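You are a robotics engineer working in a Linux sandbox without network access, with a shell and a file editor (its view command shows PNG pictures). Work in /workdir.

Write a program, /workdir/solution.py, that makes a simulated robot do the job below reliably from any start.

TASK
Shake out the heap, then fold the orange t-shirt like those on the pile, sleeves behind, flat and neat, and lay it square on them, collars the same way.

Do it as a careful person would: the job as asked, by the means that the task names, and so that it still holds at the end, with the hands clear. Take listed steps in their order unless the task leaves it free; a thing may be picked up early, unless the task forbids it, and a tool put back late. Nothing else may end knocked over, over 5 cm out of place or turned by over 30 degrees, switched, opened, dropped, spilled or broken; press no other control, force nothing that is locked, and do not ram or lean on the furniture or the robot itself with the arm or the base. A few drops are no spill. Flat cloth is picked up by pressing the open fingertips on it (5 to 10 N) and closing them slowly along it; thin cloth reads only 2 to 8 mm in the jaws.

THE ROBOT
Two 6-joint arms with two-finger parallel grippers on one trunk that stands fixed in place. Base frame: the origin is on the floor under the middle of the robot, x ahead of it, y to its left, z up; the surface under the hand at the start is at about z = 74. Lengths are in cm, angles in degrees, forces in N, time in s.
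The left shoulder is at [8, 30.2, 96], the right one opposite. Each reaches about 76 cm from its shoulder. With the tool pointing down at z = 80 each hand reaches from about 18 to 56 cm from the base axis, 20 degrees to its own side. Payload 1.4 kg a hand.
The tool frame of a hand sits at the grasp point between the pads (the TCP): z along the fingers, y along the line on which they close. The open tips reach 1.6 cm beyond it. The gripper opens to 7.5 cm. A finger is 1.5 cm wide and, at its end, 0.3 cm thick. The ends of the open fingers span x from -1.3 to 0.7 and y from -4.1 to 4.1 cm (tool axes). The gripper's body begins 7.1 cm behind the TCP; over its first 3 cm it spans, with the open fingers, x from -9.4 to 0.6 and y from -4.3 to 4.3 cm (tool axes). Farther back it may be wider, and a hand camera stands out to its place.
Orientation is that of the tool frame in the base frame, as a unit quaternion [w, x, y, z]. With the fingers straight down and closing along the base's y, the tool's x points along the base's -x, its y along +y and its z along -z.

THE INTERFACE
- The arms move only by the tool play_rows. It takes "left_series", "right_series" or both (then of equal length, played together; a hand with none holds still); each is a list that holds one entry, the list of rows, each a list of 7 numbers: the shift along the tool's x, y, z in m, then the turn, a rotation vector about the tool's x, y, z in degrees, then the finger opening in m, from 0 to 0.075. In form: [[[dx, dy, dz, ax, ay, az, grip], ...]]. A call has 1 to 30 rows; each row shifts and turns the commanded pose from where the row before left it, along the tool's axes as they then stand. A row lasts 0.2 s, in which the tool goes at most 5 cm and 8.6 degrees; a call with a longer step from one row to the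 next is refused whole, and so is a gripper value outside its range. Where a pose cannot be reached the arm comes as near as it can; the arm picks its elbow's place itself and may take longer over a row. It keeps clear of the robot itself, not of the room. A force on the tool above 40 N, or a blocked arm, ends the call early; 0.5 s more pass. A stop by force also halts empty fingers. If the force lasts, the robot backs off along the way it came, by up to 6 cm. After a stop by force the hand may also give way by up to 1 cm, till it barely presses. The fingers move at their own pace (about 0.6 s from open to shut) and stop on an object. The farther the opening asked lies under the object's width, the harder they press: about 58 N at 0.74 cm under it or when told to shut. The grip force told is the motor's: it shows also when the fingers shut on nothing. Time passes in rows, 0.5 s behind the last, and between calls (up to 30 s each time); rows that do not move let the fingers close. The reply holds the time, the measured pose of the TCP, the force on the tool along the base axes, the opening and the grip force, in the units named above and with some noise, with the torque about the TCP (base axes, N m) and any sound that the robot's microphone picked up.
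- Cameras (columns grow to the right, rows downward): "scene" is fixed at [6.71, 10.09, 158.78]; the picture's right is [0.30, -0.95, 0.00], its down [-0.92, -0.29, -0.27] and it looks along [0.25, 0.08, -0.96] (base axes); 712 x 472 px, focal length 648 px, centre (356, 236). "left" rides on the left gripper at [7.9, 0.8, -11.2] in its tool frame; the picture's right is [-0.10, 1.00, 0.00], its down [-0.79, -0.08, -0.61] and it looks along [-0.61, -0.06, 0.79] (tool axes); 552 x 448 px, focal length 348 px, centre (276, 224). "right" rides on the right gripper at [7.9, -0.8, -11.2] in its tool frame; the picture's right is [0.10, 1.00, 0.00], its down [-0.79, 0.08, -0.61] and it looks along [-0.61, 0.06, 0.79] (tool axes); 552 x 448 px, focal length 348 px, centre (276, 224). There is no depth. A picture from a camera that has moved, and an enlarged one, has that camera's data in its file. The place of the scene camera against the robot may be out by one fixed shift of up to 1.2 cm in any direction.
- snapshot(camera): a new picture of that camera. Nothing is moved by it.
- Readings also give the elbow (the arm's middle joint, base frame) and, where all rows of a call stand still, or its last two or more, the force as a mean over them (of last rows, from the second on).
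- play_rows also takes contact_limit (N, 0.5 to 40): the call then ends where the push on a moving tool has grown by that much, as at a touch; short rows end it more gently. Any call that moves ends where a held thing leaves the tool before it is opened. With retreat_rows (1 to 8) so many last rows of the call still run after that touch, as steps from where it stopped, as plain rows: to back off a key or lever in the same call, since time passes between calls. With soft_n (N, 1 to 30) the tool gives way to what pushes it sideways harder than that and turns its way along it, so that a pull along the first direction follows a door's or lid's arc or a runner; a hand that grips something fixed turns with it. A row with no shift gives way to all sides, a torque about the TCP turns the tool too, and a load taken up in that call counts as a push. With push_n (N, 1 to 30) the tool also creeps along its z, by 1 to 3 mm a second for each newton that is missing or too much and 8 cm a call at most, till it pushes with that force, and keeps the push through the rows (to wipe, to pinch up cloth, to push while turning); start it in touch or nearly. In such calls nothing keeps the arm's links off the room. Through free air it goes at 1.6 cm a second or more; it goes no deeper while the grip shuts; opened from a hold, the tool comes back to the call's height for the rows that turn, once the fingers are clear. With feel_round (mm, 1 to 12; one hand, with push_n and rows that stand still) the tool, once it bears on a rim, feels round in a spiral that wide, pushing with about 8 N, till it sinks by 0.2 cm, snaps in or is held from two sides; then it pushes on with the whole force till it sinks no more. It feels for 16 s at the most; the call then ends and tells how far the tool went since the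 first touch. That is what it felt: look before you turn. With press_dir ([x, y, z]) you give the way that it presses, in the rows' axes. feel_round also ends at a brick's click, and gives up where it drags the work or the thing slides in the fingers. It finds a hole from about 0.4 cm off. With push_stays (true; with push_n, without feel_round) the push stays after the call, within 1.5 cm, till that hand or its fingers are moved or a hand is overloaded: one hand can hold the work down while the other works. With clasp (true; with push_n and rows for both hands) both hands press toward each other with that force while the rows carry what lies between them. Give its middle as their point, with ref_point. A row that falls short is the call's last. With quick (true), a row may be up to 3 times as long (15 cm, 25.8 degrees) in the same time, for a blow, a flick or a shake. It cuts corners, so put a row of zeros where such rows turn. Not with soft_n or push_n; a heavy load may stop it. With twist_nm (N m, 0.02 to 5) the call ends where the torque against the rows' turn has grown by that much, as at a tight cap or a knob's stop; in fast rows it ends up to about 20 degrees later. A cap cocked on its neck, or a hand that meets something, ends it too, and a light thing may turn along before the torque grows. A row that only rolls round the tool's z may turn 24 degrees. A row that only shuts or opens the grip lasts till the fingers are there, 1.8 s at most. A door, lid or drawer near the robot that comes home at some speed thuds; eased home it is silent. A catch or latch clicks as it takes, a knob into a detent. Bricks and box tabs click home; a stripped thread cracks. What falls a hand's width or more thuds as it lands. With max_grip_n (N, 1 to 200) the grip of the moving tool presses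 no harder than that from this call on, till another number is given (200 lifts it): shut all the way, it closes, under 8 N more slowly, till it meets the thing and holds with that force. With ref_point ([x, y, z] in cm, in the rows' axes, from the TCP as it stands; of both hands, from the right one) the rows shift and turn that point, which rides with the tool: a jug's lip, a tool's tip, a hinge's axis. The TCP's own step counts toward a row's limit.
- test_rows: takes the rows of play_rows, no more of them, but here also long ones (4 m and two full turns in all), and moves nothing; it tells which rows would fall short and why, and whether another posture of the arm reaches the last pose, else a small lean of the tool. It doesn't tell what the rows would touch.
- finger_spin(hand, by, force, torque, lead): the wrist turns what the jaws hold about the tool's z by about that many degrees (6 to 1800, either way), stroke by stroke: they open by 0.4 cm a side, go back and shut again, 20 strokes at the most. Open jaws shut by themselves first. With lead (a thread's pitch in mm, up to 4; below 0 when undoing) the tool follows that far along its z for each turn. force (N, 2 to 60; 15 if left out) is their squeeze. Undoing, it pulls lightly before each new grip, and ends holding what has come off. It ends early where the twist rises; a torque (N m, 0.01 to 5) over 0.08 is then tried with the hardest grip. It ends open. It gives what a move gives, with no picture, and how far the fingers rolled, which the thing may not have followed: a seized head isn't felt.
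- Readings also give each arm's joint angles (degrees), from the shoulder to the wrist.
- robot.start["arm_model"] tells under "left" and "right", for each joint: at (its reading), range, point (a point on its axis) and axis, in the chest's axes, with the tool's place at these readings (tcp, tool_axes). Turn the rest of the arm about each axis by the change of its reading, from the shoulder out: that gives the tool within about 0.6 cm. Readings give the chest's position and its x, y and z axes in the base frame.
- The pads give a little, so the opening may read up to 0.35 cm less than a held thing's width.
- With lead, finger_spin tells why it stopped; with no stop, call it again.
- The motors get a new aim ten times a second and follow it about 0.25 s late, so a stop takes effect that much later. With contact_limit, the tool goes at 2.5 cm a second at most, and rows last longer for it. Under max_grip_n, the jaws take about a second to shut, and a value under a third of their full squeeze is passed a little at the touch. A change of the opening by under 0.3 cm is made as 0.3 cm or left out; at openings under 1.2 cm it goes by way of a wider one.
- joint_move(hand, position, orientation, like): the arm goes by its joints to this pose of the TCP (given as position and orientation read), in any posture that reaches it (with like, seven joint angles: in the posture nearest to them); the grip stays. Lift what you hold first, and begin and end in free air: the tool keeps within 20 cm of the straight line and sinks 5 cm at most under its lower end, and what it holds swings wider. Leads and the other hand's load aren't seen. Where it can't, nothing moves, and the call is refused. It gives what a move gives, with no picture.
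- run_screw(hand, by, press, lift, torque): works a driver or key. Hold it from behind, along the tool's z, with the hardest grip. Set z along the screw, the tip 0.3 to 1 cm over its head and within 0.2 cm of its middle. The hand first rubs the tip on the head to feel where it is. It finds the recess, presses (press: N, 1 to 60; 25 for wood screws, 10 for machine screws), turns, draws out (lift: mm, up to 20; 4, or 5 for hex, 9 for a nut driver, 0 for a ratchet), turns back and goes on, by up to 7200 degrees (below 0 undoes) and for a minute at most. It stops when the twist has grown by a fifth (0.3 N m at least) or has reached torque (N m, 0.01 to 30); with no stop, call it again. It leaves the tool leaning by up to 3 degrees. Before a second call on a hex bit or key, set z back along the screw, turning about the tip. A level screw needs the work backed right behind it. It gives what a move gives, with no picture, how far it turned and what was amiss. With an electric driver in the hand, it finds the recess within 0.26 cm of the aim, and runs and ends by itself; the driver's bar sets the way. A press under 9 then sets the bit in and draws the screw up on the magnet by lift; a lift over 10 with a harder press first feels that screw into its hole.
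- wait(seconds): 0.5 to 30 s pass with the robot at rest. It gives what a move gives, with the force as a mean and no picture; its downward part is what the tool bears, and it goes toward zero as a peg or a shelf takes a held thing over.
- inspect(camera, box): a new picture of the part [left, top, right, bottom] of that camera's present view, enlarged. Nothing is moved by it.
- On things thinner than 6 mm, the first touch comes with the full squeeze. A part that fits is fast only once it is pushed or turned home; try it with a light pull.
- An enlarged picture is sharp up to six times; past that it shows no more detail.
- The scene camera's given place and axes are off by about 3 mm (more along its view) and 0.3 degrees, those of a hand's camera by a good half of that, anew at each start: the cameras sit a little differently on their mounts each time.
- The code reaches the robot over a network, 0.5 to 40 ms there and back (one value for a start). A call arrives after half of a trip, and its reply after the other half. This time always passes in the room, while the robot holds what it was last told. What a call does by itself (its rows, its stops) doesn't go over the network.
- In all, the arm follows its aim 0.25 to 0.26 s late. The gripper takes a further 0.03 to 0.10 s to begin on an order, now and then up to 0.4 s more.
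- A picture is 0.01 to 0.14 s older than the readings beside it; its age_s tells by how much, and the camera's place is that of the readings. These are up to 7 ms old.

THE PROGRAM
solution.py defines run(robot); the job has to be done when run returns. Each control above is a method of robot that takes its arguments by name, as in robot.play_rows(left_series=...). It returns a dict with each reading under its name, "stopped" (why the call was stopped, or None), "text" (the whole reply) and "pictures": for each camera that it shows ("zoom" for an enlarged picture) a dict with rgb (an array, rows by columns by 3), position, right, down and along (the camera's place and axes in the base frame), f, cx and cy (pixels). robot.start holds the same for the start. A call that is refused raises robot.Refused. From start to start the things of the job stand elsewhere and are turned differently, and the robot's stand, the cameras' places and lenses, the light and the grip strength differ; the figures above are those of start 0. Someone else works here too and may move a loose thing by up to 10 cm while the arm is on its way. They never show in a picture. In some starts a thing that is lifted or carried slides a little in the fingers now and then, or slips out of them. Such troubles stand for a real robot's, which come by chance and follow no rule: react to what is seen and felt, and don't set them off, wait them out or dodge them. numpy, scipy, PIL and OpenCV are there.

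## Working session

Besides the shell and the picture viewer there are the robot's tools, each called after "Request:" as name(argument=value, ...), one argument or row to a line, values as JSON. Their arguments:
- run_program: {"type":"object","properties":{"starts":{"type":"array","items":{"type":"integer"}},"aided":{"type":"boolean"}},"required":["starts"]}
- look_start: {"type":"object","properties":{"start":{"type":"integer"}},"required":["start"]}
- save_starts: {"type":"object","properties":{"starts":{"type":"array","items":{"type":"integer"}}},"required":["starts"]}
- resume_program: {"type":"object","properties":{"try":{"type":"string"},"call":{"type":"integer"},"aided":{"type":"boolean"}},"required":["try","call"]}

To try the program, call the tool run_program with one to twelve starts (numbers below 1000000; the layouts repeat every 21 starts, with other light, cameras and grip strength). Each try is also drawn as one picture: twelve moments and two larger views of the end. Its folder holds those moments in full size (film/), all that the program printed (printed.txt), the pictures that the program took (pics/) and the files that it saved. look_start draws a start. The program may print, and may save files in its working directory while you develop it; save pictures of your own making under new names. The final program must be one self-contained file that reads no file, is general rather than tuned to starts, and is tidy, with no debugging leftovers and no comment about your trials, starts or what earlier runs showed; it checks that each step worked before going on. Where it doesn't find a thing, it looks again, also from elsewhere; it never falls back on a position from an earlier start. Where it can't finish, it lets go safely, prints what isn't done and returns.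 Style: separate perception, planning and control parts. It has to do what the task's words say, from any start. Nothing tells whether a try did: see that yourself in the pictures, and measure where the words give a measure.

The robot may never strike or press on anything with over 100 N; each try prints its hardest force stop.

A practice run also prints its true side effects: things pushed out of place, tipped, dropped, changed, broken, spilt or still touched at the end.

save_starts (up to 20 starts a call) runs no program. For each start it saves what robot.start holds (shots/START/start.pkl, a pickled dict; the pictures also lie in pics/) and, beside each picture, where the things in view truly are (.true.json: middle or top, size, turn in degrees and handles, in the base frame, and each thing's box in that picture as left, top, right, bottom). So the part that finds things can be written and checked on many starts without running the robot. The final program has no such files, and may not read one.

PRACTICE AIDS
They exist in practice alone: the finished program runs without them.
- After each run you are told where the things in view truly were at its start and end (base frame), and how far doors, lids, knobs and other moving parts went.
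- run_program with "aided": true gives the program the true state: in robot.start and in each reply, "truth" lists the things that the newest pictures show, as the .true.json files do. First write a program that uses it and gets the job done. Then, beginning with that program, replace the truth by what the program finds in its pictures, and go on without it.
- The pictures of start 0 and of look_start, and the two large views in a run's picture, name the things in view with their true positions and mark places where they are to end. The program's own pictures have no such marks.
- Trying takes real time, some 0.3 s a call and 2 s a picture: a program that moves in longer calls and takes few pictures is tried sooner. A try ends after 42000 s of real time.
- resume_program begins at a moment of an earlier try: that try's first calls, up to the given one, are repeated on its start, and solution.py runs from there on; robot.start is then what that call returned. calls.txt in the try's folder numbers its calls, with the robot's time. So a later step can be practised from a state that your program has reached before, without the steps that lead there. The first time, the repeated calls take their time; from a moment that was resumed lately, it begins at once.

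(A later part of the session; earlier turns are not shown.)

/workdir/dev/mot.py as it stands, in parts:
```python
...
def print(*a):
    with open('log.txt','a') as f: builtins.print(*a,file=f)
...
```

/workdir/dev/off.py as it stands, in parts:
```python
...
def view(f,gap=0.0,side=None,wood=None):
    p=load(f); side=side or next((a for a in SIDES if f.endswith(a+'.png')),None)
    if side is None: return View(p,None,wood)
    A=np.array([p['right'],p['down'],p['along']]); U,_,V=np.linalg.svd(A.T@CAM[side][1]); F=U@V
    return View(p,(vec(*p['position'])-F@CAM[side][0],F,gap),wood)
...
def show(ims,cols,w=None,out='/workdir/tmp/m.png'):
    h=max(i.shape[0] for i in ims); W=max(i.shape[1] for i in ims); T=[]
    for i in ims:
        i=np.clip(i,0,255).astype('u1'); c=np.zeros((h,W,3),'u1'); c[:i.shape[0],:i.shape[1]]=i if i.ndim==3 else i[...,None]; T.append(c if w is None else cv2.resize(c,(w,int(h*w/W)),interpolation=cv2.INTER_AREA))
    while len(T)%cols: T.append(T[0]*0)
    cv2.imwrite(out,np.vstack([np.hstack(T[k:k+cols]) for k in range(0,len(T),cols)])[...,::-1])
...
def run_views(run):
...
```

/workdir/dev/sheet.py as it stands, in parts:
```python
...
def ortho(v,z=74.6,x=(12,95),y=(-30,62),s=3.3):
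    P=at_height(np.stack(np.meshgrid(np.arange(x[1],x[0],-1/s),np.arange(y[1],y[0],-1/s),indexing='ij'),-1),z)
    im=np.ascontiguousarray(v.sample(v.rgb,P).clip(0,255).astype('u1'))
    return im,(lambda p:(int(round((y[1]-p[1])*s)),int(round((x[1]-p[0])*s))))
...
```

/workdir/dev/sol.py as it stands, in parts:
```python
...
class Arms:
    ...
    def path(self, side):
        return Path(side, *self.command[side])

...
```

```bash
cd /workdir; cat dev/e9.py; cat dev/off.py dev/sheet.py; cat dev/dry.sh; cat tmp/fake2.py; ls runs | tail -40
```

```text
import sys; sys.path.insert(0,'/workdir/dev')
from arm import *
import arm
L,R=LEFT,RIGHT
def run(robot):
    try: go(robot)
    except SystemExit as e: log('ABORT',e)
def go(robot):
    b=Arms(robot); b.restore('028_start13')
    arm.VIEW={L:(vec(30,52,105),72),R:(vec(30,-22,105),72)}
    ca=2.7; ax=towards(ca); lat=towards(ca+90); m=vec(23.6,10.2)
    K={a:m+30.7*ax+SIGN[a]*21.7*lat for a in SIDES}
    tg=pinch_pair({a:(*K[a],ca+90) for a in SIDES}); pinch(b,tg,opening=.05)
    Y={a:yaw_of(tg[a][1])-ca for a in SIDES}; mid=(K[L]+K[R])/2; half=22.1; O=vec(36,22); ph=-25
    hold(b,{a:ridge([(0,82),(0,105)],half,ca,Y,mid)[a]+ridge([(8,120)],half,ph,Y,O)[a] for a in SIDES},'liftK',stay=5,speed=4,ahead=ph); log('span',span(b)); shirt(b)
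    strokes(b,ridge([(20,120),(32,115),(34,121),(33,112),(32,100),(29,89)],half,ph,Y,O),'flingK',ahead=ph)
    hold(b,ridge([(15,81),(3,78.5),(0,77)],half,ph,Y,O),'layK',speed=3.5,ahead=ph)
    p={a:b.pose(a)[0][:2] for a in SIDES}
    retreat(b); t=look(b)
    lat=unit(p[L]-p[R]); ax=vec(lat[1],-lat[0]); ca=bearing(ax); m=(p[L]+p[R])/2
    pts=blob(b.snap('scene'),m+15*ax); u=(pts-m)@ax; w=(pts-m)@lat; e=w[np.abs(u-5)<1.5]; e=e[np.abs(e)<27]; c=(e.min()+e.max())/2; u0=u[np.abs(w-c+14.3)<1].min()
    log('c',c,'w',e.max()-e.min(),'u0',u0,'hem',[(np.round((vec(*h[:2])-m)@ax-u0,1),np.round((vec(*h[:2])-m)@lat-c,1)) for h in t['own_corners']+[t['neck']]])
    B=m+(u0+1.8)*ax+(c-14.3)*lat; A=B+27*ax
    tg=pinch_pair({L:(*B,ca+90),R:(*A,ca+90)},yaws={a:(ca,20) for a in SIDES}); pinch(b,tg,opening=.045); b.snap(L); b.snap(R)
    Y={a:yaw_of(tg[a][1])-ca-90 for a in SIDES}; half=13.8; mid=(A+B)/2
    W={a:ridge([(0,82),(4,100)],half,ca+90,Y,mid)[a]+ridge([(0,116)],half,35,Y,(42,8))[a]+ridge([(34,124)],half,0,Y,(0,10))[a] for a in SIDES}
    hold(b,W,'liftJ',stay=5,speed=3,ahead=None); log('span',span(b)); shirt(b); b.snap(L); b.snap(R)
    hold(b,ridge([(38,118),(56,105.5)],half,0,Y,(0,10)),'outJ',speed=2.5); shirt(b)
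    hold(b,ridge([(52,103),(27,79.5),(26,77.3)],half,0,Y,(0,10)),'layJ',speed=2.5)
    retreat(b); t=look(b)
import sys,json,glob,pickle,os,time; sys.path.insert(0,'/workdir/dev')
from sol import *
np.set_printoptions(suppress=True,precision=1,linewidth=200)
CAM={LEFT:(vec(7.9,.8,-11.2),np.array([[-.1,.995,0],[-.79,-.08,-.61],[-.61,-.06,.79]])),RIGHT:(vec(7.9,-.8,-11.2),np.array([[.1,.995,0],[-.79,.08,-.61],[-.61,.06,.79]]))}
def load(f):
    j=json.load(open(f[:-4]+'.json')); j['rgb']=cv2.imread(f)[...,::-1].copy(); return j
def view(f,gap=0.0,side=None,wood=None):
    p=load(f); side=side or next((a for a in SIDES if f.endswith(a+'.png')),None)
    if side is None: return View(p,None,wood)
    A=np.array([p['right'],p['down'],p['along']]); U,_,V=np.linalg.svd(A.T@CAM[side][1]); F=U@V
    return View(p,(vec(*p['position'])-F@CAM[side][0],F,gap),wood)
def paint(v):
    c=v.cloth[...,None]*vec(255,80,0)+v.wood[...,None]*vec(60,160,60)+v.grey[...,None]*vec(110,110,130)+v.ink[...,None]*vec(-100,140,120)
    return np.clip(c,0,255).astype('u1')
def show(ims,cols,w=None,out='/workdir/tmp/m.png'):
    h=max(i.shape[0] for i in ims); W=max(i.shape[1] for i in ims); T=[]
    for i in ims:
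        i=np.clip(i,0,255).astype('u1'); c=np.zeros((h,W,3),'u1'); c[:i.shape[0],:i.shape[1]]=i if i.ndim==3 else i[...,None]; T.append(c if w is None else cv2.resize(c,(w,int(h*w/W)),interpolation=cv2.INTER_AREA))
    while len(T)%cols: T.append(T[0]*0)
    cv2.imwrite(out,np.vstack([np.hstack(T[k:k+cols]) for k in range(0,len(T),cols)])[...,::-1])
def truth(s):
    "things by name for a layout"
    out={}
    for k in (s,s%21,s%21+21):
        for f in sorted(glob.glob(f'/workdir/shots/{k}/pics/*.true.json')):
            for t in json.load(open(f))['things']:
                n=t['name']+(' low' if t['name'].startswith('folded') and t['centre'][2]<77 else ''); out.setdefault(n,t)
    return out
def true_pile(s):
    T=truth(s); t=T.get('folded orange t-shirt') or T.get('shirt board')
    return None if t is None else Place(vec(*t['centre'][:2]),t['yaw']+90)
def true_pile(s):
    T=truth(s); t=T.get('folded orange t-shirt') or T.get('shirt board')
    for f in [] if t else glob.glob('/workdir/runs/030_start*/data.pkl'):
        if int(f.split('start')[1].split('/')[0])%21==s%21:
            for e in pickle.load(open(f,'rb')):
                if e[0]=='truth':
                    for x in e[2] or []:
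                        if x['name'].startswith('folded') and x['centre'][2]>77: t=t or x
    return None if t is None else Place(vec(*t['centre'][:2]),t['yaw']+90)
def run_views(run):
    "the Views of a dev run, with their records"
    out=[]
    R=pickle.load(open(f'/workdir/runs/{run}/views.pkl','rb')); F=sorted(glob.glob(f'/workdir/runs/{run}/pics/*.png'))
    for r,f in zip(R,F[len(F)-len(R):]):
        assert f.endswith(('zoom' if r['zoom'] else r['camera'])+'.png'),f
        r['load']=(lambda f=f,r=r,wood='run': View(load(f),r['hand'],r['wood'] if isinstance(wood,str) else wood)); r['file']=f; out.append(r)
    return out
"python3 dev/sheet.py WHO RUN... : top views of the scene pictures taken in WHO"
from off import *
def ortho(v,z=74.6,x=(12,95),y=(-30,62),s=3.3):
    P=at_height(np.stack(np.meshgrid(np.arange(x[1],x[0],-1/s),np.arange(y[1],y[0],-1/s),indexing='ij'),-1),z)
    im=np.ascontiguousarray(v.sample(v.rgb,P).clip(0,255).astype('u1'))
    return im,(lambda p:(int(round((y[1]-p[1])*s)),int(round((x[1]-p[0])*s))))
def shirt_truth(r): return next((t for t in r['truth'] or [] if t['name']=='orange t-shirt'),None)
def groups(run,who):
    R=run_views(run); out=[]
    for k,r in enumerate(R):
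        if r['camera']=='scene' and not r['zoom'] and any(w in r['who'] for w in who.split(',')):
            out.append([r]+([R[k+1]] if k+1<len(R) and R[k+1]['zoom'] else []))
    return out
def pile_of(r): return Place(*r['state']['job']['pile'][1:])
if __name__=='__main__':
    ims=[]
    for run in sys.argv[2:]:
        for g in groups(run,sys.argv[1]):
            V=[r['load']() for r in g]; im,px=ortho(V[0]); t=shirt_truth(g[0])
            try:
                o=Outline(V,pile_of(g[0]))
                for p in o.rim[::3]: cv2.circle(im,px(p),0,(0,255,255),-1)
            except Trouble: pass
            if t:
                for k,c in enumerate(t['own_corners']+[t['neck']]):
                    q=V[0].through(vec(*c)[None],74.6)[0]; cv2.circle(im,px(q),3,[(0,0,255),(0,160,255),(0,160,0),(0,255,0),(255,255,255)][k],-1)
            cv2.putText(im,run.split('start')[1]+' #%d'%g[0]['call'],(4,14),0,.5,(255,255,255),1); ims.append(im)
    show(ims,min(6,len(ims)))
#!/bin/bash
mkdir -p /workdir/tmp/dry; cd /workdir/tmp/dry; rm -f log.txt; python3 /workdir/dev/mock.py "$@" 2>&1 | tail -8; grep -A12 CRASH log.txt; grep -E "WARN|TROUBLE" log.txt | head -12; grep ' t=' log.txt | tail -1 | cut -c1-60
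find_pile=lambda views,guess=None:(guess or Place(*true_pile(START)),1.0)
_k=[0]
def _hem(self):
    _k[0]+=1
    return None if _k[0]%2 else (vec(31,39),vec(31,-7))
Outline.hem=_hem
Outline.tip=lambda self,d,near=None: self.rim[norm(self.rim-vec(33,8)).argmin()]
def _t(self,place,h):
    half=[37,33,21.5][min(_k[0],2)]; self.carry(ridge(place,half+1.5,[(0,h)]),place.heading); return 2*half
Arms.tauten=_t
034_start19
034_start3
034_start7
034_start9
035_start1
035_start19
035_start22
035_start24
035_start28
035_start3
035_start40
035_start7
036_start0
036_start1
036_start16
036_start17
036_start18
036_start19
036_start20
036_start6
037_start21
037_start22
037_start27
037_start30
037_start31
037_start37
037_start39
037_start40
038_start42
038_start43
038_start45
038_start47
038_start48
038_start49
038_start51
038_start53
038_start55
038_start58
038_start60
038_start61
```

```bash
cd /workdir; cat runs/038_start48/log.txt | cut -c1-260 | head -120
```

```text
#1 [travel<locate_pile] 1s t=1.6 | l [17.8 53.1 99.9] e[-0.4  0.2 -0.1] 1d F[-2 -3 -2] g0.0 | r [ 18.  -53.2  99.4] e[-0.2 -0.2 -0.6] 1d F[ 0 -2  0] g0.0
#2 see scene T [[21.9, 17.2, 74.9], [32.2, 20.7, 74.1], [22.7, 7.8, 74.8], [23.8, 24.9, 74.1]] neck [42.0, 15.1, 74.4] open 0.12 top 87.2 P78 [51.0, -35.1] -8.0 P76 [50.5, -34.4] -11.0
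#3 [travel<look_at<locate_pile] 2s t=4.1 | r [ 38.2 -47.5 107.7] e[-0.2  0.2 -1.3] 4d F[ 0 -1 -3] g0.0
#4 see right T [[21.9, 17.2, 74.9], [32.2, 20.7, 74.1], [22.7, 7.8, 74.8], [23.8, 24.9, 74.1]] neck [42.0, 15.1, 74.4] open 0.12 top 87.2 P78 [51.0, -35.1] -8.0 P76 [50.5, -34.4] -11.0 P74 [50.9, -34.8] -10.0
   lettering 5.38 0.71
   pile (50.5,-34.7,-9.1) 0.84
   edge 18.75
#5 [travel<park<pick_up] 3s t=7.0 | l [ 17.9  53.1 100. ] e[-0.3  0.2  0. ] 1d F[-1 -2 -2] g4.52 | r [ 18.1 -53.6 100.5] e[-0.1 -0.6  0.5] 3d F[0 0 2] g4.52
#6 see scene T [[21.9, 17.2, 74.9], [32.2, 20.7, 74.1], [22.7, 7.8, 74.8], [23.8, 24.9, 74.1]] neck [42.0, 15.1, 74.4] open 0.12 top 87.2 P78 [51.0, -35.1] -8.0 P76 [50.5, -34.4] -11.0
#7 [travel<hover<grasp] 10s t=10.4 | r [29.9  8.9 78.7] e[-0.3  0.2  1.1] 1d F[0 1 3] g4.52
   hover r [30.2  8.7] c118
#8 see right T [[21.9, 17.2, 74.9], [32.2, 20.7, 74.1], [22.7, 7.8, 74.8], [23.8, 24.9, 74.1]] neck [42.0, 15.1, 74.4] open 0.12 top 85.7
#9 [press_and_close<grasp<grasp_tip] 75s t=13.2 | r [29.7  9.4 76.4] e[0.5 2.5 3.5] 6d F[-1 -1 12] g0.82
#10 [carry<shake<take_two_ends] 64s t=15.8 | r [ 36.1  13.9 143.9] e[ 0.1 -0.1 -2.1] 5d F[-2 -5 -6] g0.51
#11 [whip<shake<take_two_ends] 31s t=17.3 | r [ 36.2  14.2 144.7] e[ 0.2  0.2 -1.3] 4d F[-4 -4 -7] g0.51
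#12 [carry<take_tail<take_two_ends] 78s t=20.8 | r [ 42.2 -30.7  88.7] e[-0.1  0.5 -0.3] 2d F[-6  1 -2] g0.51
#13 see scene T [[24.2, 14.2, 75.1], [43.4, -5.7, 74.4], [36.5, -32.6, 82.9], [38.7, 11.0, 74.1]] neck [42.9, -17.2, 74.4] open 0.25 top 90.4 P78 [51.0, -35.1] -8.0 P76 [50.5, -34.4] -11.0 P74 [50.9, -34.8] -10.0
   tail [23.5 14.2]
#14 [travel<hover<grasp] 59s t=23.5 | l [24.3 12.6 78. ] e[-0.2  0.3  0.5] 1d F[-1  0  0] g4.52
   hover l [24.3 12.2] c-69
#15 see left T [[24.4, 14.3, 74.9], [43.4, -5.7, 74.4], [36.3, -32.6, 83.2], [38.7, 11.0, 74.1]] neck [42.9, -17.2, 74.4] open 0.25 top 90.7 P78 [51.0, -35.1] -8.0 P76 [50.5, -34.4] -11.0 P74 [50.9, -34.8] -10.0
#16 [press_and_close<grasp<grasp_tip] 55s t=25.8 | l [24.4 12.3 75.7] e[ 0.9 -1.4  1. ] 4d F[ 2 -2  8] g0.16
#17 [carry<take_two_ends] 43s t=27.8 | l [ 36.9  17.7 112.6] e[ 0.9 -0.3  0.6] 4d F[-4  1 -2] g0.16 | r [ 38.1 -11.4 103.9] e[ 0.1  0.6 -0.1] 2d F[-3 -1 -4] g0.51
#18 [let_go<take_two_ends] 20s t=29.1 | r [ 38.  -11.5 109.3] e[ 0.   0.5 -0.7] 2d F[-1 -1 -2] g3.0
#19 [travel<park<take_two_ends] 25s t=31.0 | r [ 18.  -53.   99.6] e[-0.2 -0.  -0.4] 2d F[ 2 -4  1] g4.49
#20 [carry<shake<take_two_ends] 23s t=32.7 | l [ 36.7   6.4 143.4] e[ 0.7  0.4 -2.6] 6d F[-2  3 -6] g0.16
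#21 [whip<shake<take_two_ends] 18s t=34.3 | l [ 36.6   5.9 144.1] e[ 0.6 -0.1 -1.9] 4d F[-1  1 -4] g0.16
#22 [carry<take_tail<take_two_ends] 41s t=37.4 | l [ 42.8  46.5 103.5] e[ 0.5 -0.6 -0.5] 2d F[-4 -1 -6] g0.16
#23 see scene T [[43.6, 46.0, 101.7], [38.9, 13.7, 75.0], [28.2, -13.3, 74.1], [36.8, 11.8, 74.1]] neck [42.6, -5.2, 74.2] open 0.3 top 101.8 P78 [51.0, -35.1] -8.0 P76 [50.5, -34.4] -11.0
   tail [ 29.  -14.5]
#24 [carry<take_tail<take_two_ends] 62s t=42.3 | l [ 43.2  46.6 126.5] e[ 0.9 -0.5 -0.6] 2d F[-2 -2 -7] g0.16
#25 see scene T [[45.0, 46.8, 124.4], [44.1, 34.5, 78.7], [27.1, 4.1, 74.2], [45.1, 32.6, 74.4]] neck [43.7, 10.9, 74.2] open 0.26 top 125.2 P78 [51.0, -35.1] -8.0 P76 [50.5, -34.4] -11.0 P74 [50.9, -34.8] -10.0
   tail [28.5  2. ]
#26 [travel<hover<grasp] 37s t=45.4 | r [28.9  4.2 78.2] e[-0.3  0.1  0.6] 1d F[0 0 2] g4.49
   hover r [29.2  4.1] c72
#27 see right T [[44.7, 46.8, 124.4], [44.2, 36.4, 77.9], [27.5, 6.2, 74.1], [45.3, 33.8, 74.3]] neck [44.2, 12.8, 74.2] open 0.25 top 125.2 P76 [50.5, -34.4] -11.0 P74 [50.9, -34.8] -10.0 P78 [51.0, -35.1] -8.0
#28 [press_and_close<grasp<grasp_tip] 37s t=47.8 | r [29.2  5.  76. ] e[1.2 3.2 2.6] 7d F[ 0  0 10] g0.2
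#29 [carry<hang<find_hem] 42s t=50.8 | l [ 30.7  44.2 136.8] e[-0.3  0.2 -1.2] 3d F[ 1 -2 -4] g0.16 | r [ 31.5 -11.9 136.2] e[ 0.5  0.1 -1.8] 3d F[ 0 -2 -3] g0.2
#30 [carry<tauten<hang] 8s t=51.5 | l [ 30.8  45.9 136.9] e[-0.2  0.1 -1.1] 3d F[ 1 -3 -6] g0.16 | r [ 31.8 -13.1 136.7] e[ 0.8  0.7 -1.3] 2d F[ 0  3 -2] g0.2
#31 [carry<tauten<hang] 8s t=52.2 | l [ 30.9  47.7 136.9] e[-0.2  0.1 -1.1] 3d F[ 1 -1  1] g0.16 | r [ 31.9 -15.  137.1] e[ 0.9  0.6 -0.9] 2d F[ 0  1 -3] g0.2
#32 [carry<tauten<hang] 11s t=53.2 | l [ 31.   49.1 137.2] e[-0.  -0.3 -0.8] 3d F[ 0 -3 -6] g0.16 | r [ 31.7 -17.  137.2] e[ 0.7  0.4 -0.8] 2d F[ 0  2 -2] g0.2
#33 [carry<tauten<hang] 8s t=54.0 | l [ 31.   50.9 137.2] e[ 0.  -0.3 -0.8] 3d F[ 0 -3 -6] g0.16 | r [ 31.6 -18.5 137.4] e[ 0.6  0.7 -0.6] 2d F[1 2 4] g0.2
#34 [carry<tauten<hang] 8s t=54.7 | l [ 31.   52.8 137.1] e[ 0.  -0.2 -0.9] 3d F[ 1 -1  2] g0.16 | r [ 30.8 -20.2 136.8] e[-0.2  0.8 -1.2] 4d F[0 2 5] g0.2
#35 [carry<tauten<hang] 11s t=55.6 | l [ 31.1  54.5 137.3] e[ 0.1 -0.3 -0.7] 3d F[ 1 -4 -6] g0.16 | r [ 31.4 -21.8 136.9] e[ 0.4  1.  -1.1] 3d F[ 0  2 -2] g0.2
#36 [carry<tauten<hang] 7s t=56.3 | l [ 31.1  56.  137.3] e[ 0.1 -0.6 -0.7] 3d F[-1 -4 -6] g0.16 | r [ 31.5 -23.5 137.3] e[ 0.5  1.1 -0.7] 3d F[ 0  3 -4] g0.2
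#37 [carry<tauten<hang] 8s t=57.0 | l [ 31.2  57.5 137.1] e[ 0.2 -0.9 -0.9] 4d F[ 2 -1  3] g0.16 | r [ 31.4 -24.8 137.4] e[ 0.4  1.6 -0.6] 5d F[ 0  4 -4] g0.2
   taut 84.8 82.35
#38 [carry<lay_away<find_hem] 17s t=58.8 | l [ 28.   55.6 128.9] e[-0.  -0.8 -0.1] 2d F[ 1 -4 -7] g0.16 | r [ 28.3 -23.9 129.2] e[0.3 0.6 0.2] 1d F[ 1 -1  2] g0.2
#39 [carry<lay_away<find_hem] 45s t=62.3 | l [68.2 55.7 83.4] e[-0.8 -0.7 -0.6] 2d F[-8 -5  1] g0.16 | r [ 67.9 -23.4  83.8] e[-1.1  1.  -0.2] 3d F[-5  1  0] g0.2
#40 see scene T [[69.4, 54.8, 80.9], [38.1, 21.2, 75.4], [68.6, -23.9, 81.1], [32.9, 23.7, 74.1]] neck [45.5, -9.8, 74.2] open 0.58 top 83.9 P78 [51.0, -35.1] -8.0 P76 [50.5, -34.4] -11.0 P74 [50.9, -34.8] -10.0
   landed 0.5
   hem None 1.0
#41 [let_go<find_hem] 21s t=63.8 | l [69.6 56.5 91.1] e[ 0.6  0.1 -0.2] 2d F[-2 -1 -1] g2.96
#42 [travel<hover<grasp] 28s t=66.3 | l [32.3 22.6 78. ] e[-0.4  0.   0.4] 1d F[0 0 2] g4.49
   hover l [32.7 22.6] c-5
#43 see left T [[69.3, 54.9, 74.6], [38.2, 21.1, 75.4], [68.8, -24.1, 81.3], [32.9, 23.7, 74.1]] neck [45.4, -9.9, 74.2] open 0.59 top 84.1 P78 [51.0, -35.1] -8.0 P76 [50.5, -34.4] -11.0 P74 [50.9, -34.8] -10.0
#44 [press_and_close<grasp<grasp_tip] 51s t=69.2 | l [33.2 22.4 76. ] e[ 2.6 -0.5  1.4] 6d F[ 1 -1  9] g0.27
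#45 [carry<hang<find_hem] 55s t=72.3 | l [ 30.7  36.9 136.6] e[-0.3 -0.1 -1.4] 3d F[ 0 -2  0] g0.27 | r [ 31.3  -5.2 136.2] e[ 0.3 -0.2 -1.8] 4d F[-1 -1 -2] g0.2
#46 [carry<tauten<hang] 11s t=73.1 | l [ 30.7  38.7 136.9] e[-0.3 -0.1 -1.1] 3d F[ 0 -2 -1] g0.27 | r [ 30.8  -6.7 138.4] e[-0.2  0.1  0.4] 1d F[-1  1 -4] g0.2
#47 [carry<tauten<hang] 10s t=74.0 | l [ 30.8  40.6 136.7] e[-0.2 -0.  -1.3] 3d F[ 0 -2 -5] g0.27 | r [ 31.3  -8.  137.7] e[ 0.3  0.6 -0.3] 2d F[1 3 4] g0.2
#48 [carry<tauten<hang] 9s t=74.7 | l [ 30.9  42.4 136.8] e[-0.1 -0.1 -1.2] 3d F[ 1 -2 -6] g0.27 | r [ 31.3  -9.9 138. ] e[0.3 0.5 0. ] 1d F[2 2 3] g0.2
#49 [carry<tauten<hang] 9s t=75.4 | l [ 30.9  44.  136.9] e[-0.1 -0.2 -1.1] 3d F[ 1 -1 -4] g0.27 | r [ 31.4 -11.5 137.7] e[ 0.4  0.7 -0.3] 2d F[1 2 6] g0.2
#50 [carry<tauten<hang] 9s t=76.1 | l [ 30.8  45.7 137. ] e[-0.2 -0.3 -1. ] 3d F[ 1 -1 -6] g0.27 | r [ 31.3 -13.4 137.8] e[ 0.3  0.6 -0.2] 1d F[1 2 4] g0.2
#51 [carry<tauten<hang] 9s t=76.9 | l [ 30.9  47.5 136.8] e[-0.1 -0.3 -1.2] 3d F[2 0 3] g0.27 | r [ 31.6 -15.1 137.4] e[ 0.6  0.7 -0.6] 2d F[1 3 1] g0.2
#52 [carry<tauten<hang] 9s t=77.6 | l [ 30.8  48.6 137.3] e[-0.2 -1.  -0.7] 3d F[ 1 -4 -5] g0.27 | r [ 31.5 -16.6 137.4] e[ 0.5  1.  -0.6] 3d F[1 4 0] g0.2
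#53 [carry<tauten<hang] 11s t=78.3 | l [ 31.   49.6 137.4] e[ 0.  -1.8 -0.6] 4d F[ 1 -5 -6] g0.27 | r [ 31.3 -18.  137.5] e[ 0.3  1.4 -0.5] 4d F[ 0  6 -4] g0.2
   taut 70.8 67.66
#54 [carry<lay_away<find_hem] 21s t=79.8 | l [ 28.1  48.1 136.5] e[ 0.1 -0.8  0.2] 1d F[ 1 -2  0] g0.27 | r [ 28.5 -16.7 136.2] e[ 0.5  0.2 -0.1] 0d F[2 0 1] g0.2
#55 [carry<lay_away<find_hem] 44s t=83.8 | l [68.3 48.4 83.5] e[-0.7 -0.6 -0.5] 2d F[-7 -3  0] g0.27 | r [ 68.1 -15.8  84. ] e[-0.9  1.2 -0. ] 2d F[-11  -2   0] g0.2
#56 see scene T [[32.2, 40.4, 74.2], [32.9, -5.6, 74.2], [68.0, -15.6, 81.6], [68.9, 47.7, 80.8]] neck [64.0, 14.1, 74.8] open 0.57 top 84.2 P78 [51.0, -35.1] -8.0 P76 [50.5, -34.4] -11.0 P74 [50.9, -34.8] -10.0
   landed 0.5
   hem (array([31., 39.]), array([32.2, -5.5])) 0.17
#57 [let_go<find_hem] 16s t=85.2 | l [69.7 48.9 90.9] e[ 0.7 -0.  -0.4] 2d F[0 0 0] g2.96 | r [ 69.5 -16.3  90.4] e[ 0.5  0.7 -0.9] 1d F[ 2  1 -1] g3.0
#58 [travel<hover<grasp] 6s t=87.5 | l [32.5 37.5 77.9] e[-0.5 -0.1  0.3] 1d F[1 1 1] g4.45 | r [33.9 -3.7 78.5] e[-0.3  0.2  0.9] 1d F[-1  0  1] g4.49
   hover l [33.  37.6] c92 r [34.2 -3.9] c92
#59 see left T [[32.3, 40.5, 74.2], [32.9, -5.6, 74.2], [67.4, -11.2, 74.8], [71.8, 47.7, 75.1]] neck [63.8, 14.3, 74.7] open 0.61 top 78.4 P76 [50.5, -34.4] -11.0 P74 [50.9, -34.8] -10.0 P78 [51.0, -35.1] -8.0
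#60 see right
#61 [press_and_close<grasp<grasp_hem] 34s t=89.9 | l [32.5 37.7 75.8] e[1.1 0.7 1.1] 3d F[0 2 8] g0.55 | r [33.9 -3.2 75.9] e[1.1 2.4 2.2] 6d F[ 2  3 10] g0.31
#62 [carry<hang<find_hem] 44s t=92.8 | l [ 30.7  36.4 137.1] e[-0.3  0.2 -0.9] 3d F[ 0 -1  0] g0.51 | r [ 31.7  -4.5 136.5] e[ 0.7 -0.2 -1.5] 4d F[ 1 -1 -2] g0.31
#63 [carry<tauten<hang] 11s t=93.8 | l [ 30.5  37.7 137.4] e[-0.5 -0.4 -0.6] 2d F[ 1 -2  2] g0.51 | r [ 31.1  -5.9 138. ] e[ 0.1  0.2 -0. ] 1d F[-2  2 -4] g0.31
#64 [carry<tauten<hang] 7s t=94.5 | l [ 30.7  39.1 137. ] e[-0.3 -0.8 -1. ] 3d F[ 0 -4 -2] g0.51 | r [ 31.6  -6.6 137.3] e[ 0.6  1.2 -0.7] 2d F[2 5 6] g0.31
#65 [carry<tauten<hang] 10s t=95.5 | l [ 30.7  39.5 137.2] e[-0.3 -2.2 -0.8] 5d F[ 1 -6 -5] g0.51 | r [ 31.5  -7.8 137.1] e[ 0.5  1.8 -0.9] 4d F[2 8 3] g0.31
   taut 51.32 47.31
#66 [carry<fling] 24s t=97.8 | l [ 56.7  38.4 143.6] e[ 0.7 -1.  -1.4] 4d F[-2 -2 -5] g0.51 | r [ 56.2  -5.9 143.1] e[ 0.2  1.5 -1.9] 5d F[-6  0 -8] g0.31
#67 [whip<fling] 35s t=100.8 | l [39.8 39.4 95.9] e[-0.2  0.1 -0.1] 2d F[ 2 -1 -1] g0.47 | r [40.3 -5.3 96.9] e[0.3 2.  0.9] 5d F[ 1  1 -1] g0.27
#68 [carry<fling] 34s t=103.4 | l [24.1 38.4 77.6] e[ 0.1 -0.6  0.3] 2d F[ 0 -3  1] g0.27 | r [24.7 -5.8 78. ] e[0.7 1.3 0.7] 3d F[1 1 2] g0.27
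#69 [let_go<fling] 9s t=104.9 | l [24.1 39.  84.5] e[ 0.1 -0.1 -0.1] 1d F[ 0 -1 -2] g2.96 | r [23.9 -6.8 84.2] e[-0.1  0.2 -0.3] 1d F[ 0 -1 -1] g3.0
#70 [travel<park<fling] 1s t=107.1 | l [ 18.4  53.2 100. ] e[0.2 0.3 0.1] 2d F[-2 -3 -1] g4.49 | r [ 18.1 -53.6  99.4] e[-0.1 -0.7 -0.6] 2d F[ 0 -1 -2] g4.49
#71 see scene T [[20.7, 38.2, 74.2], [23.4, -6.5, 75.0], [77.7, -8.0, 74.1], [72.7, 44.9, 75.0]] neck [86.9, 17.4, 74.2] open 0.9 top 77.5 P78 [51.0, -35.1] -8.0 P76 [50.5, -34.4] -11.0
```

```bash
cd /workdir/dev; cat > /workdir/tmp/fl.py <<'E'
import sys; sys.path.insert(0,'/workdir/dev')
from sheet import *
ims=[]
for s in (48,61,42,47,53,55,60):
    run=f'038_start{s}'; R=run_views(run); r=[r for r in R if r['camera']=='scene' and not r['zoom']][-1]
    v=r['load'](); im,px=ortho(v,x=(12,98),y=(-28,60),s=4.6); cv2.putText(im,str(s),(4,14),0,.5,(255,255,255),1); ims.append(im)
print(sorted(glob.glob('/workdir/runs/029_start13/pics/*.png')))
f=sorted(glob.glob('/workdir/runs/029_start13/pics/*scene.png'))
for g in f[-6:-5]:
    im,px=ortho(view(g),x=(12,98),y=(-28,60),s=4.6); ims.append(im)
show(ims,4)
E
rm -f /workdir/tmp/m.png; python3 /workdir/tmp/fl.py; ls /workdir/runs/029_start13/ /workdir/runs/029_start13/film
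```

```text
['/workdir/runs/029_start13/pics/036_scene.png', '/workdir/runs/029_start13/pics/041_scene.png', '/workdir/runs/029_start13/pics/046_scene.png', '/workdir/runs/029_start13/pics/047_left.png', '/workdir/runs/029_start13/pics/048_right.png', '/workdir/runs/029_start13/pics/049_scene.png', '/workdir/runs/029_start13/pics/053_left.png', '/workdir/runs/029_start13/pics/054_right.png', '/workdir/runs/029_start13/pics/057_scene.png', '/workdir/runs/029_start13/pics/058_left.png', '/workdir/runs/029_start13/pics/059_right.png', '/workdir/runs/029_start13/pics/061_scene.png', '/workdir/runs/029_start13/pics/065_scene.png', '/workdir/runs/029_start13/pics/066_left.png', '/workdir/runs/029_start13/pics/067_right.png']
/workdir/runs/029_start13/:
calls.txt
cmd.pkl
film
film.png
log.txt
pics
printed.txt
solution.py

/workdir/runs/029_start13/film:
00_26s.png
01_32s.png
02_42s.png
03_47s.png
04_52s.png
05_59s.png
06_60s.png
07_73s.png
08_73s.png
09_76s.png
10_85s.png
11_85s.png
```

View /workdir/tmp/m.png

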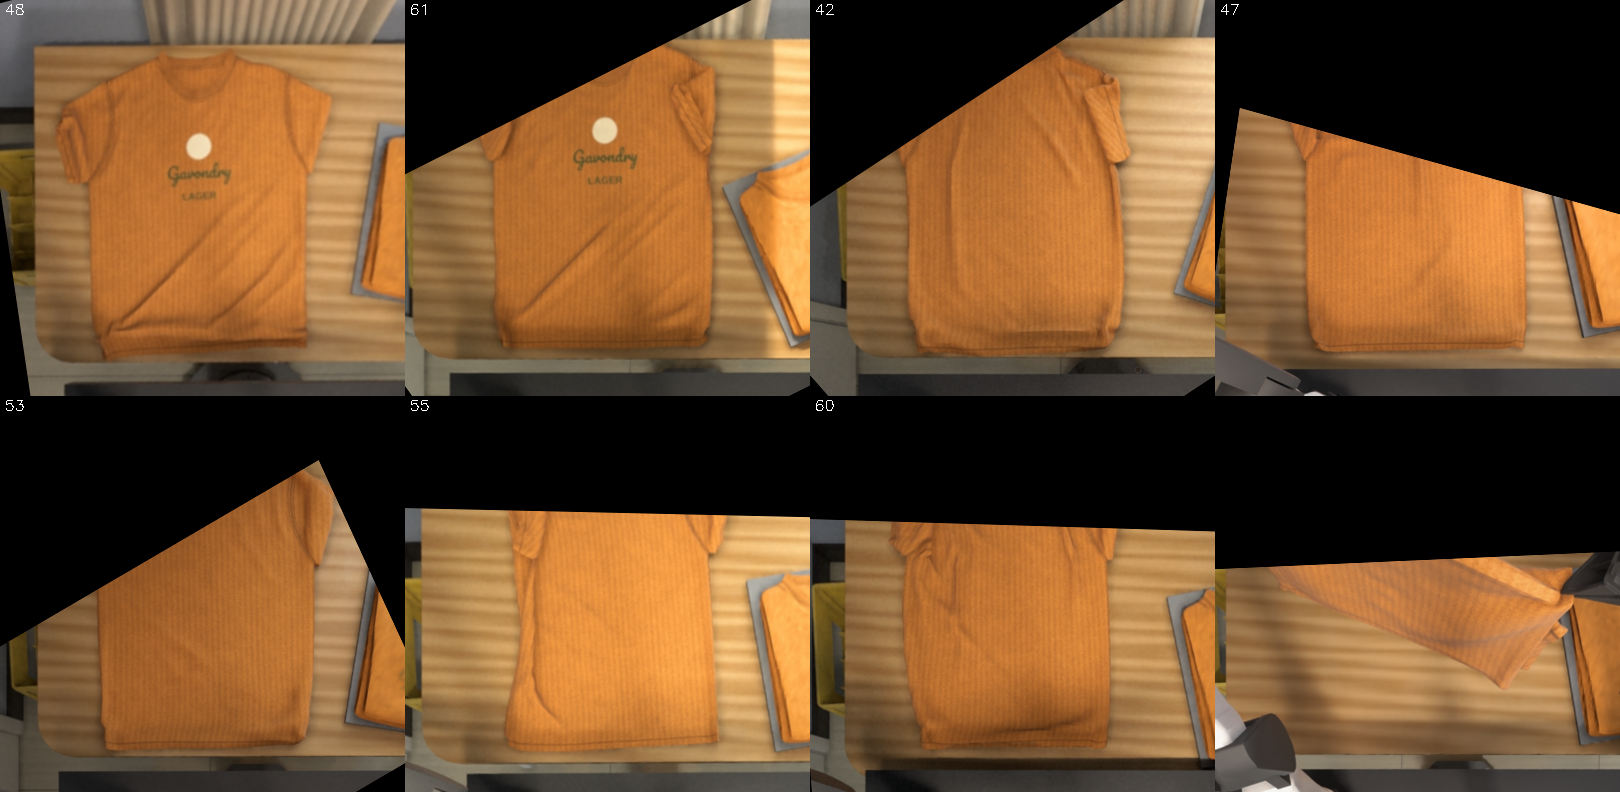

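```bash
cd /workdir/dev; cat > /workdir/tmp/fl.py <<'E'
import sys; sys.path.insert(0,'/workdir/dev')
from sheet import *
ims=[]
for n in ('046','049','057','061','065'):
    im,px=ortho(view(f'/workdir/runs/029_start13/pics/{n}_scene.png'),x=(12,88),y=(-28,60),s=5.5); ims.append(im)
show(ims,3)
E
rm -f /workdir/tmp/m.png; python3 /workdir/tmp/fl.py; cat /workdir/runs/029_start13/log.txt | cut -c1-250
```

```text
restore 41.9 42.0
pair 31.5 19.0 [(np.float64(-1.0), np.float64(0.0)), (np.float64(7.0), np.float64(15.0))]
[hover] real 2 clock 44.9 | l [53.1 33.5 79.1] e[-0.1  0.2  1. ] 2d F[0.0, 0.0, 0.5] gap 4.98 | r [ 54.5 -10.2  79.7] e[-0.4 -0.1  1.7] 1d F[-0.4, 0.2, 1.2] gap 5.0
    T [[22.3, 33.0, 75.5], [24.9, -12.4, 74.4], [78.9, -20.4, 74.8], [79.0, 34.2, 74.1]] neck [91.2, 13.6, 73.8] open 0.91
[pinch] real 21 clock 47.2 | l [53.7 32.7 75.8] e[ 0.4 -0.5  3.3] 3d F[-0.4, -1.1, 10.3] gap 0.3 | r [56.  -8.2 76.1] e[0.9 1.8 4.7] 5d F[-5.5, -1.6, 11.1] gap 0.23
    T [[22.3, 33.1, 75.4], [25.8, -12.9, 74.5], [77.4, -20.7, 74.8], [78.4, 34.4, 74.1]] neck [90.9, 13.9, 74.1] open 0.9
[liftK] real 40 clock 52.0 | l [ 52.4  38.6 118.2] e[-0.2 -0.1 -1.8] 5d F[3.2, -1.5, 2.1] gap 0.3 | r [ 34.3  -0.6 120. ] e[ 0.3  0.8 -0. ] 1d F[2.2, 0.6, -0.9] gap 0.23
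    T [[50.4, 41.4, 87.4], [32.3, -1.3, 88.8], [33.6, -0.7, 93.7], [55.0, 41.1, 98.9]] neck [48.3, 22.0, 85.1] open 0.14
span 43.210642207678426
    TT {'own_corners': [[50.4, 41.4, 87.4], [32.3, -1.3, 88.8], [33.6, -0.7, 93.7], [55.0, 41.1, 98.9]], 'neck': [48.3, 22.0, 85.1], 'corners': [[40.5, -3.1, 91.7], [61.1, 43.1, 100.3], [50.4, 41.4, 87.4], [30.6, -0.6, 89.6]], 'top_z': 121.1, 'lies_o
[flingK] real 13 clock 53.7 | l [71.2 29.6 88.6] e[-0.4 -0.2 -0.4] 3d F[0.0, -1.3, -3.1] gap 0.3 | r [52.8 -9.5 89.1] e[-0.1  0.8  0.1] 3d F[-0.1, 1.4, -1.4] gap 0.23
    T [[84.1, 28.4, 74.2], [70.2, -15.0, 75.2], [61.4, -15.8, 74.1], [76.8, 30.5, 74.2]] neck [85.5, 7.6, 74.2] open 0.35
[layK] real 24 clock 56.3 | l [44.7 41.1 76.3] e[-0.6 -0.9 -0.7] 4d F[5.3, 0.2, -0.9] gap 0.29 | r [26.9  3.  77.3] e[0.3 1.  0.3] 1d F[3.1, 3.3, -1.4] gap 0.23
    T [[69.8, 32.3, 74.2], [49.5, -10.0, 75.7], [42.5, -9.2, 74.1], [62.6, 35.9, 74.1]] neck [67.3, 11.5, 74.2] open 0.48
[retreat] real 13 clock 59.5 | l [ 30.2  52.3 105.2] e[0.2 0.3 0.2] 1d F[2.7, 0.7, 3.3] gap 7.49 | r [ 30.  -21.3 105.7] e[0.  0.7 0.7] 4d F[1.3, 1.8, 3.3] gap 7.5
    T [[69.8, 32.3, 74.2], [49.5, -10.0, 75.7], [42.5, -9.2, 74.1], [62.6, 35.9, 74.1]] neck [67.3, 11.5, 74.2] open 0.48
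    TT {'own_corners': [[69.8, 32.3, 74.2], [49.5, -10.0, 75.7], [42.5, -9.2, 74.1], [62.6, 35.9, 74.1]], 'neck': [67.3, 11.5, 74.2], 'corners': [[50.0, -11.0, 76.0], [70.2, 32.4, 75.4], [43.0, 42.5, 75.2], [25.2, 1.7, 76.1]], 'top_z': 77.4, 'lies_op
c 0.5301582352754437 w 48.31471739723292 u0 -1.7248219249836865 hem [(np.float64(28.2), np.float64(23.1)), (np.float64(27.7), np.float64(-23.8)), (np.float64(21.0), np.float64(-26.0)), (np.float64(20.1), np.float64(23.4)), (np.float64(34.7), np.float
pair 4.5 34.0 [(np.float64(-25.0), np.float64(15.0)), (np.float64(-25.0), np.float64(30.0))]
[hover] real 6 clock 64.7 | l [29.2 10.  78.8] e[-0.4  0.3  0.7] 3d F[0.1, 0.6, 0.9] gap 4.48 | r [53.3 -1.2 79.9] e[-0.5  0.4  2. ] 1d F[-0.4, 0.5, 0.8] gap 4.5
    T [[69.8, 32.3, 74.2], [49.5, -10.0, 75.7], [42.5, -9.2, 74.1], [62.6, 35.9, 74.1]] neck [67.3, 11.5, 74.2] open 0.48
[pinch] real 18 clock 67.0 | l [31.5  8.5 75.6] e[ 1.5 -1.1  2.3] 3d F[-4.2, 3.2, 13.6] gap 0.74 | r [56.4 -0.  76.7] e[2.3 1.8 6. ] 7d F[1.2, 2.3, 11.6] gap 0.42
    T [[69.2, 32.5, 74.2], [52.4, -7.9, 75.6], [44.2, -8.8, 74.1], [62.1, 35.7, 74.1]] neck [67.8, 11.8, 74.2] open 0.47
[liftJ] real 59 clock 73.4 | l [ 34.3  23.3 123.4] e[ 0.3 -0.5 -0.7] 3d F[0.0, -2.0, -2.5] gap 0.34 | r [ 34.2  -3.8 124. ] e[0.2 0.  0. ] 1d F[2.1, 0.4, 0.7] gap 0.3
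    T [[29.8, 3.8, 84.1], [32.6, -1.4, 113.3], [30.6, 1.4, 105.6], [39.5, 10.8, 74.1]] neck [38.8, -6.2, 105.3] open 0.1
span 27.05894861224286
    TT {'own_corners': [[29.8, 3.8, 84.1], [32.6, -1.4, 113.3], [30.6, 1.4, 105.6], [39.5, 10.8, 74.1]], 'neck': [38.8, -6.2, 105.3], 'corners': [[32.3, -3.6, 114.4], [41.5, -5.5, 112.7], [40.5, 28.3, 89.1], [29.3, 22.6, 118.4]], 'top_z': 124.3, 'lie
[outJ] real 36 clock 76.5 | l [ 56.2  23.7 106.1] e[ 0.2 -0.1  0.6] 2d F[-9.0, 0.7, -6.3] gap 0.34 | r [ 54.8  -3.6 106. ] e[-1.2  0.2  0.5] 1d F[-7.2, -2.6, -4.8] gap 0.3
    T [[40.6, 3.5, 75.5], [53.1, -1.1, 95.6], [51.7, 1.6, 87.8], [40.0, 10.2, 74.1]] neck [57.1, -6.7, 87.1] open 0.16
    TT {'own_corners': [[40.6, 3.5, 75.5], [53.1, -1.0, 95.6], [51.6, 1.6, 87.9], [40.0, 10.2, 74.1]], 'neck': [57.1, -6.8, 87.1], 'corners': [[41.6, 2.5, 75.5], [60.7, -6.6, 94.1], [56.6, 27.4, 88.9], [41.5, 23.3, 74.9]], 'top_z': 106.5, 'lies_open'
[layJ] real 49 clock 80.4 | l [26.3 23.5 78. ] e[ 0.3 -0.3  0.7] 1d F[0.7, 1.5, 2.5] gap 0.32 | r [26.5 -2.6 78.5] e[0.5 1.2 1.2] 3d F[0.5, -1.0, 1.8] gap 0.3
    T [[38.1, 3.5, 74.5], [32.6, -1.4, 75.0], [38.1, 0.0, 74.6], [39.1, 10.3, 74.1]] neck [41.2, -9.1, 74.2] open 0.29
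[retreat] real 17 clock 85.2 | l [ 29.5  52.  105.1] e[-0.5 -0.   0.1] 1d F[-3.4, -3.7, -3.6] gap 7.5 | r [ 29.6 -21.3 104.7] e[-0.4  0.7 -0.3] 3d F[-0.8, 0.8, -2.4] gap 7.47
    T [[38.1, 3.5, 74.5], [32.8, -1.4, 74.7], [38.1, 0.0, 74.6], [39.1, 10.3, 74.1]] neck [41.4, -9.2, 74.2] open 0.3
    TT {'own_corners': [[38.1, 3.5, 74.5], [32.8, -1.4, 74.7], [38.1, 0.0, 74.6], [39.1, 10.3, 74.1]], 'neck': [41.4, -9.2, 74.2], 'corners': [[49.3, -10.3, 75.1], [52.7, 26.5, 76.0], [26.3, 25.4, 77.6], [24.9, -7.2, 75.3]], 'top_z': 78.6, 'lies_open
```

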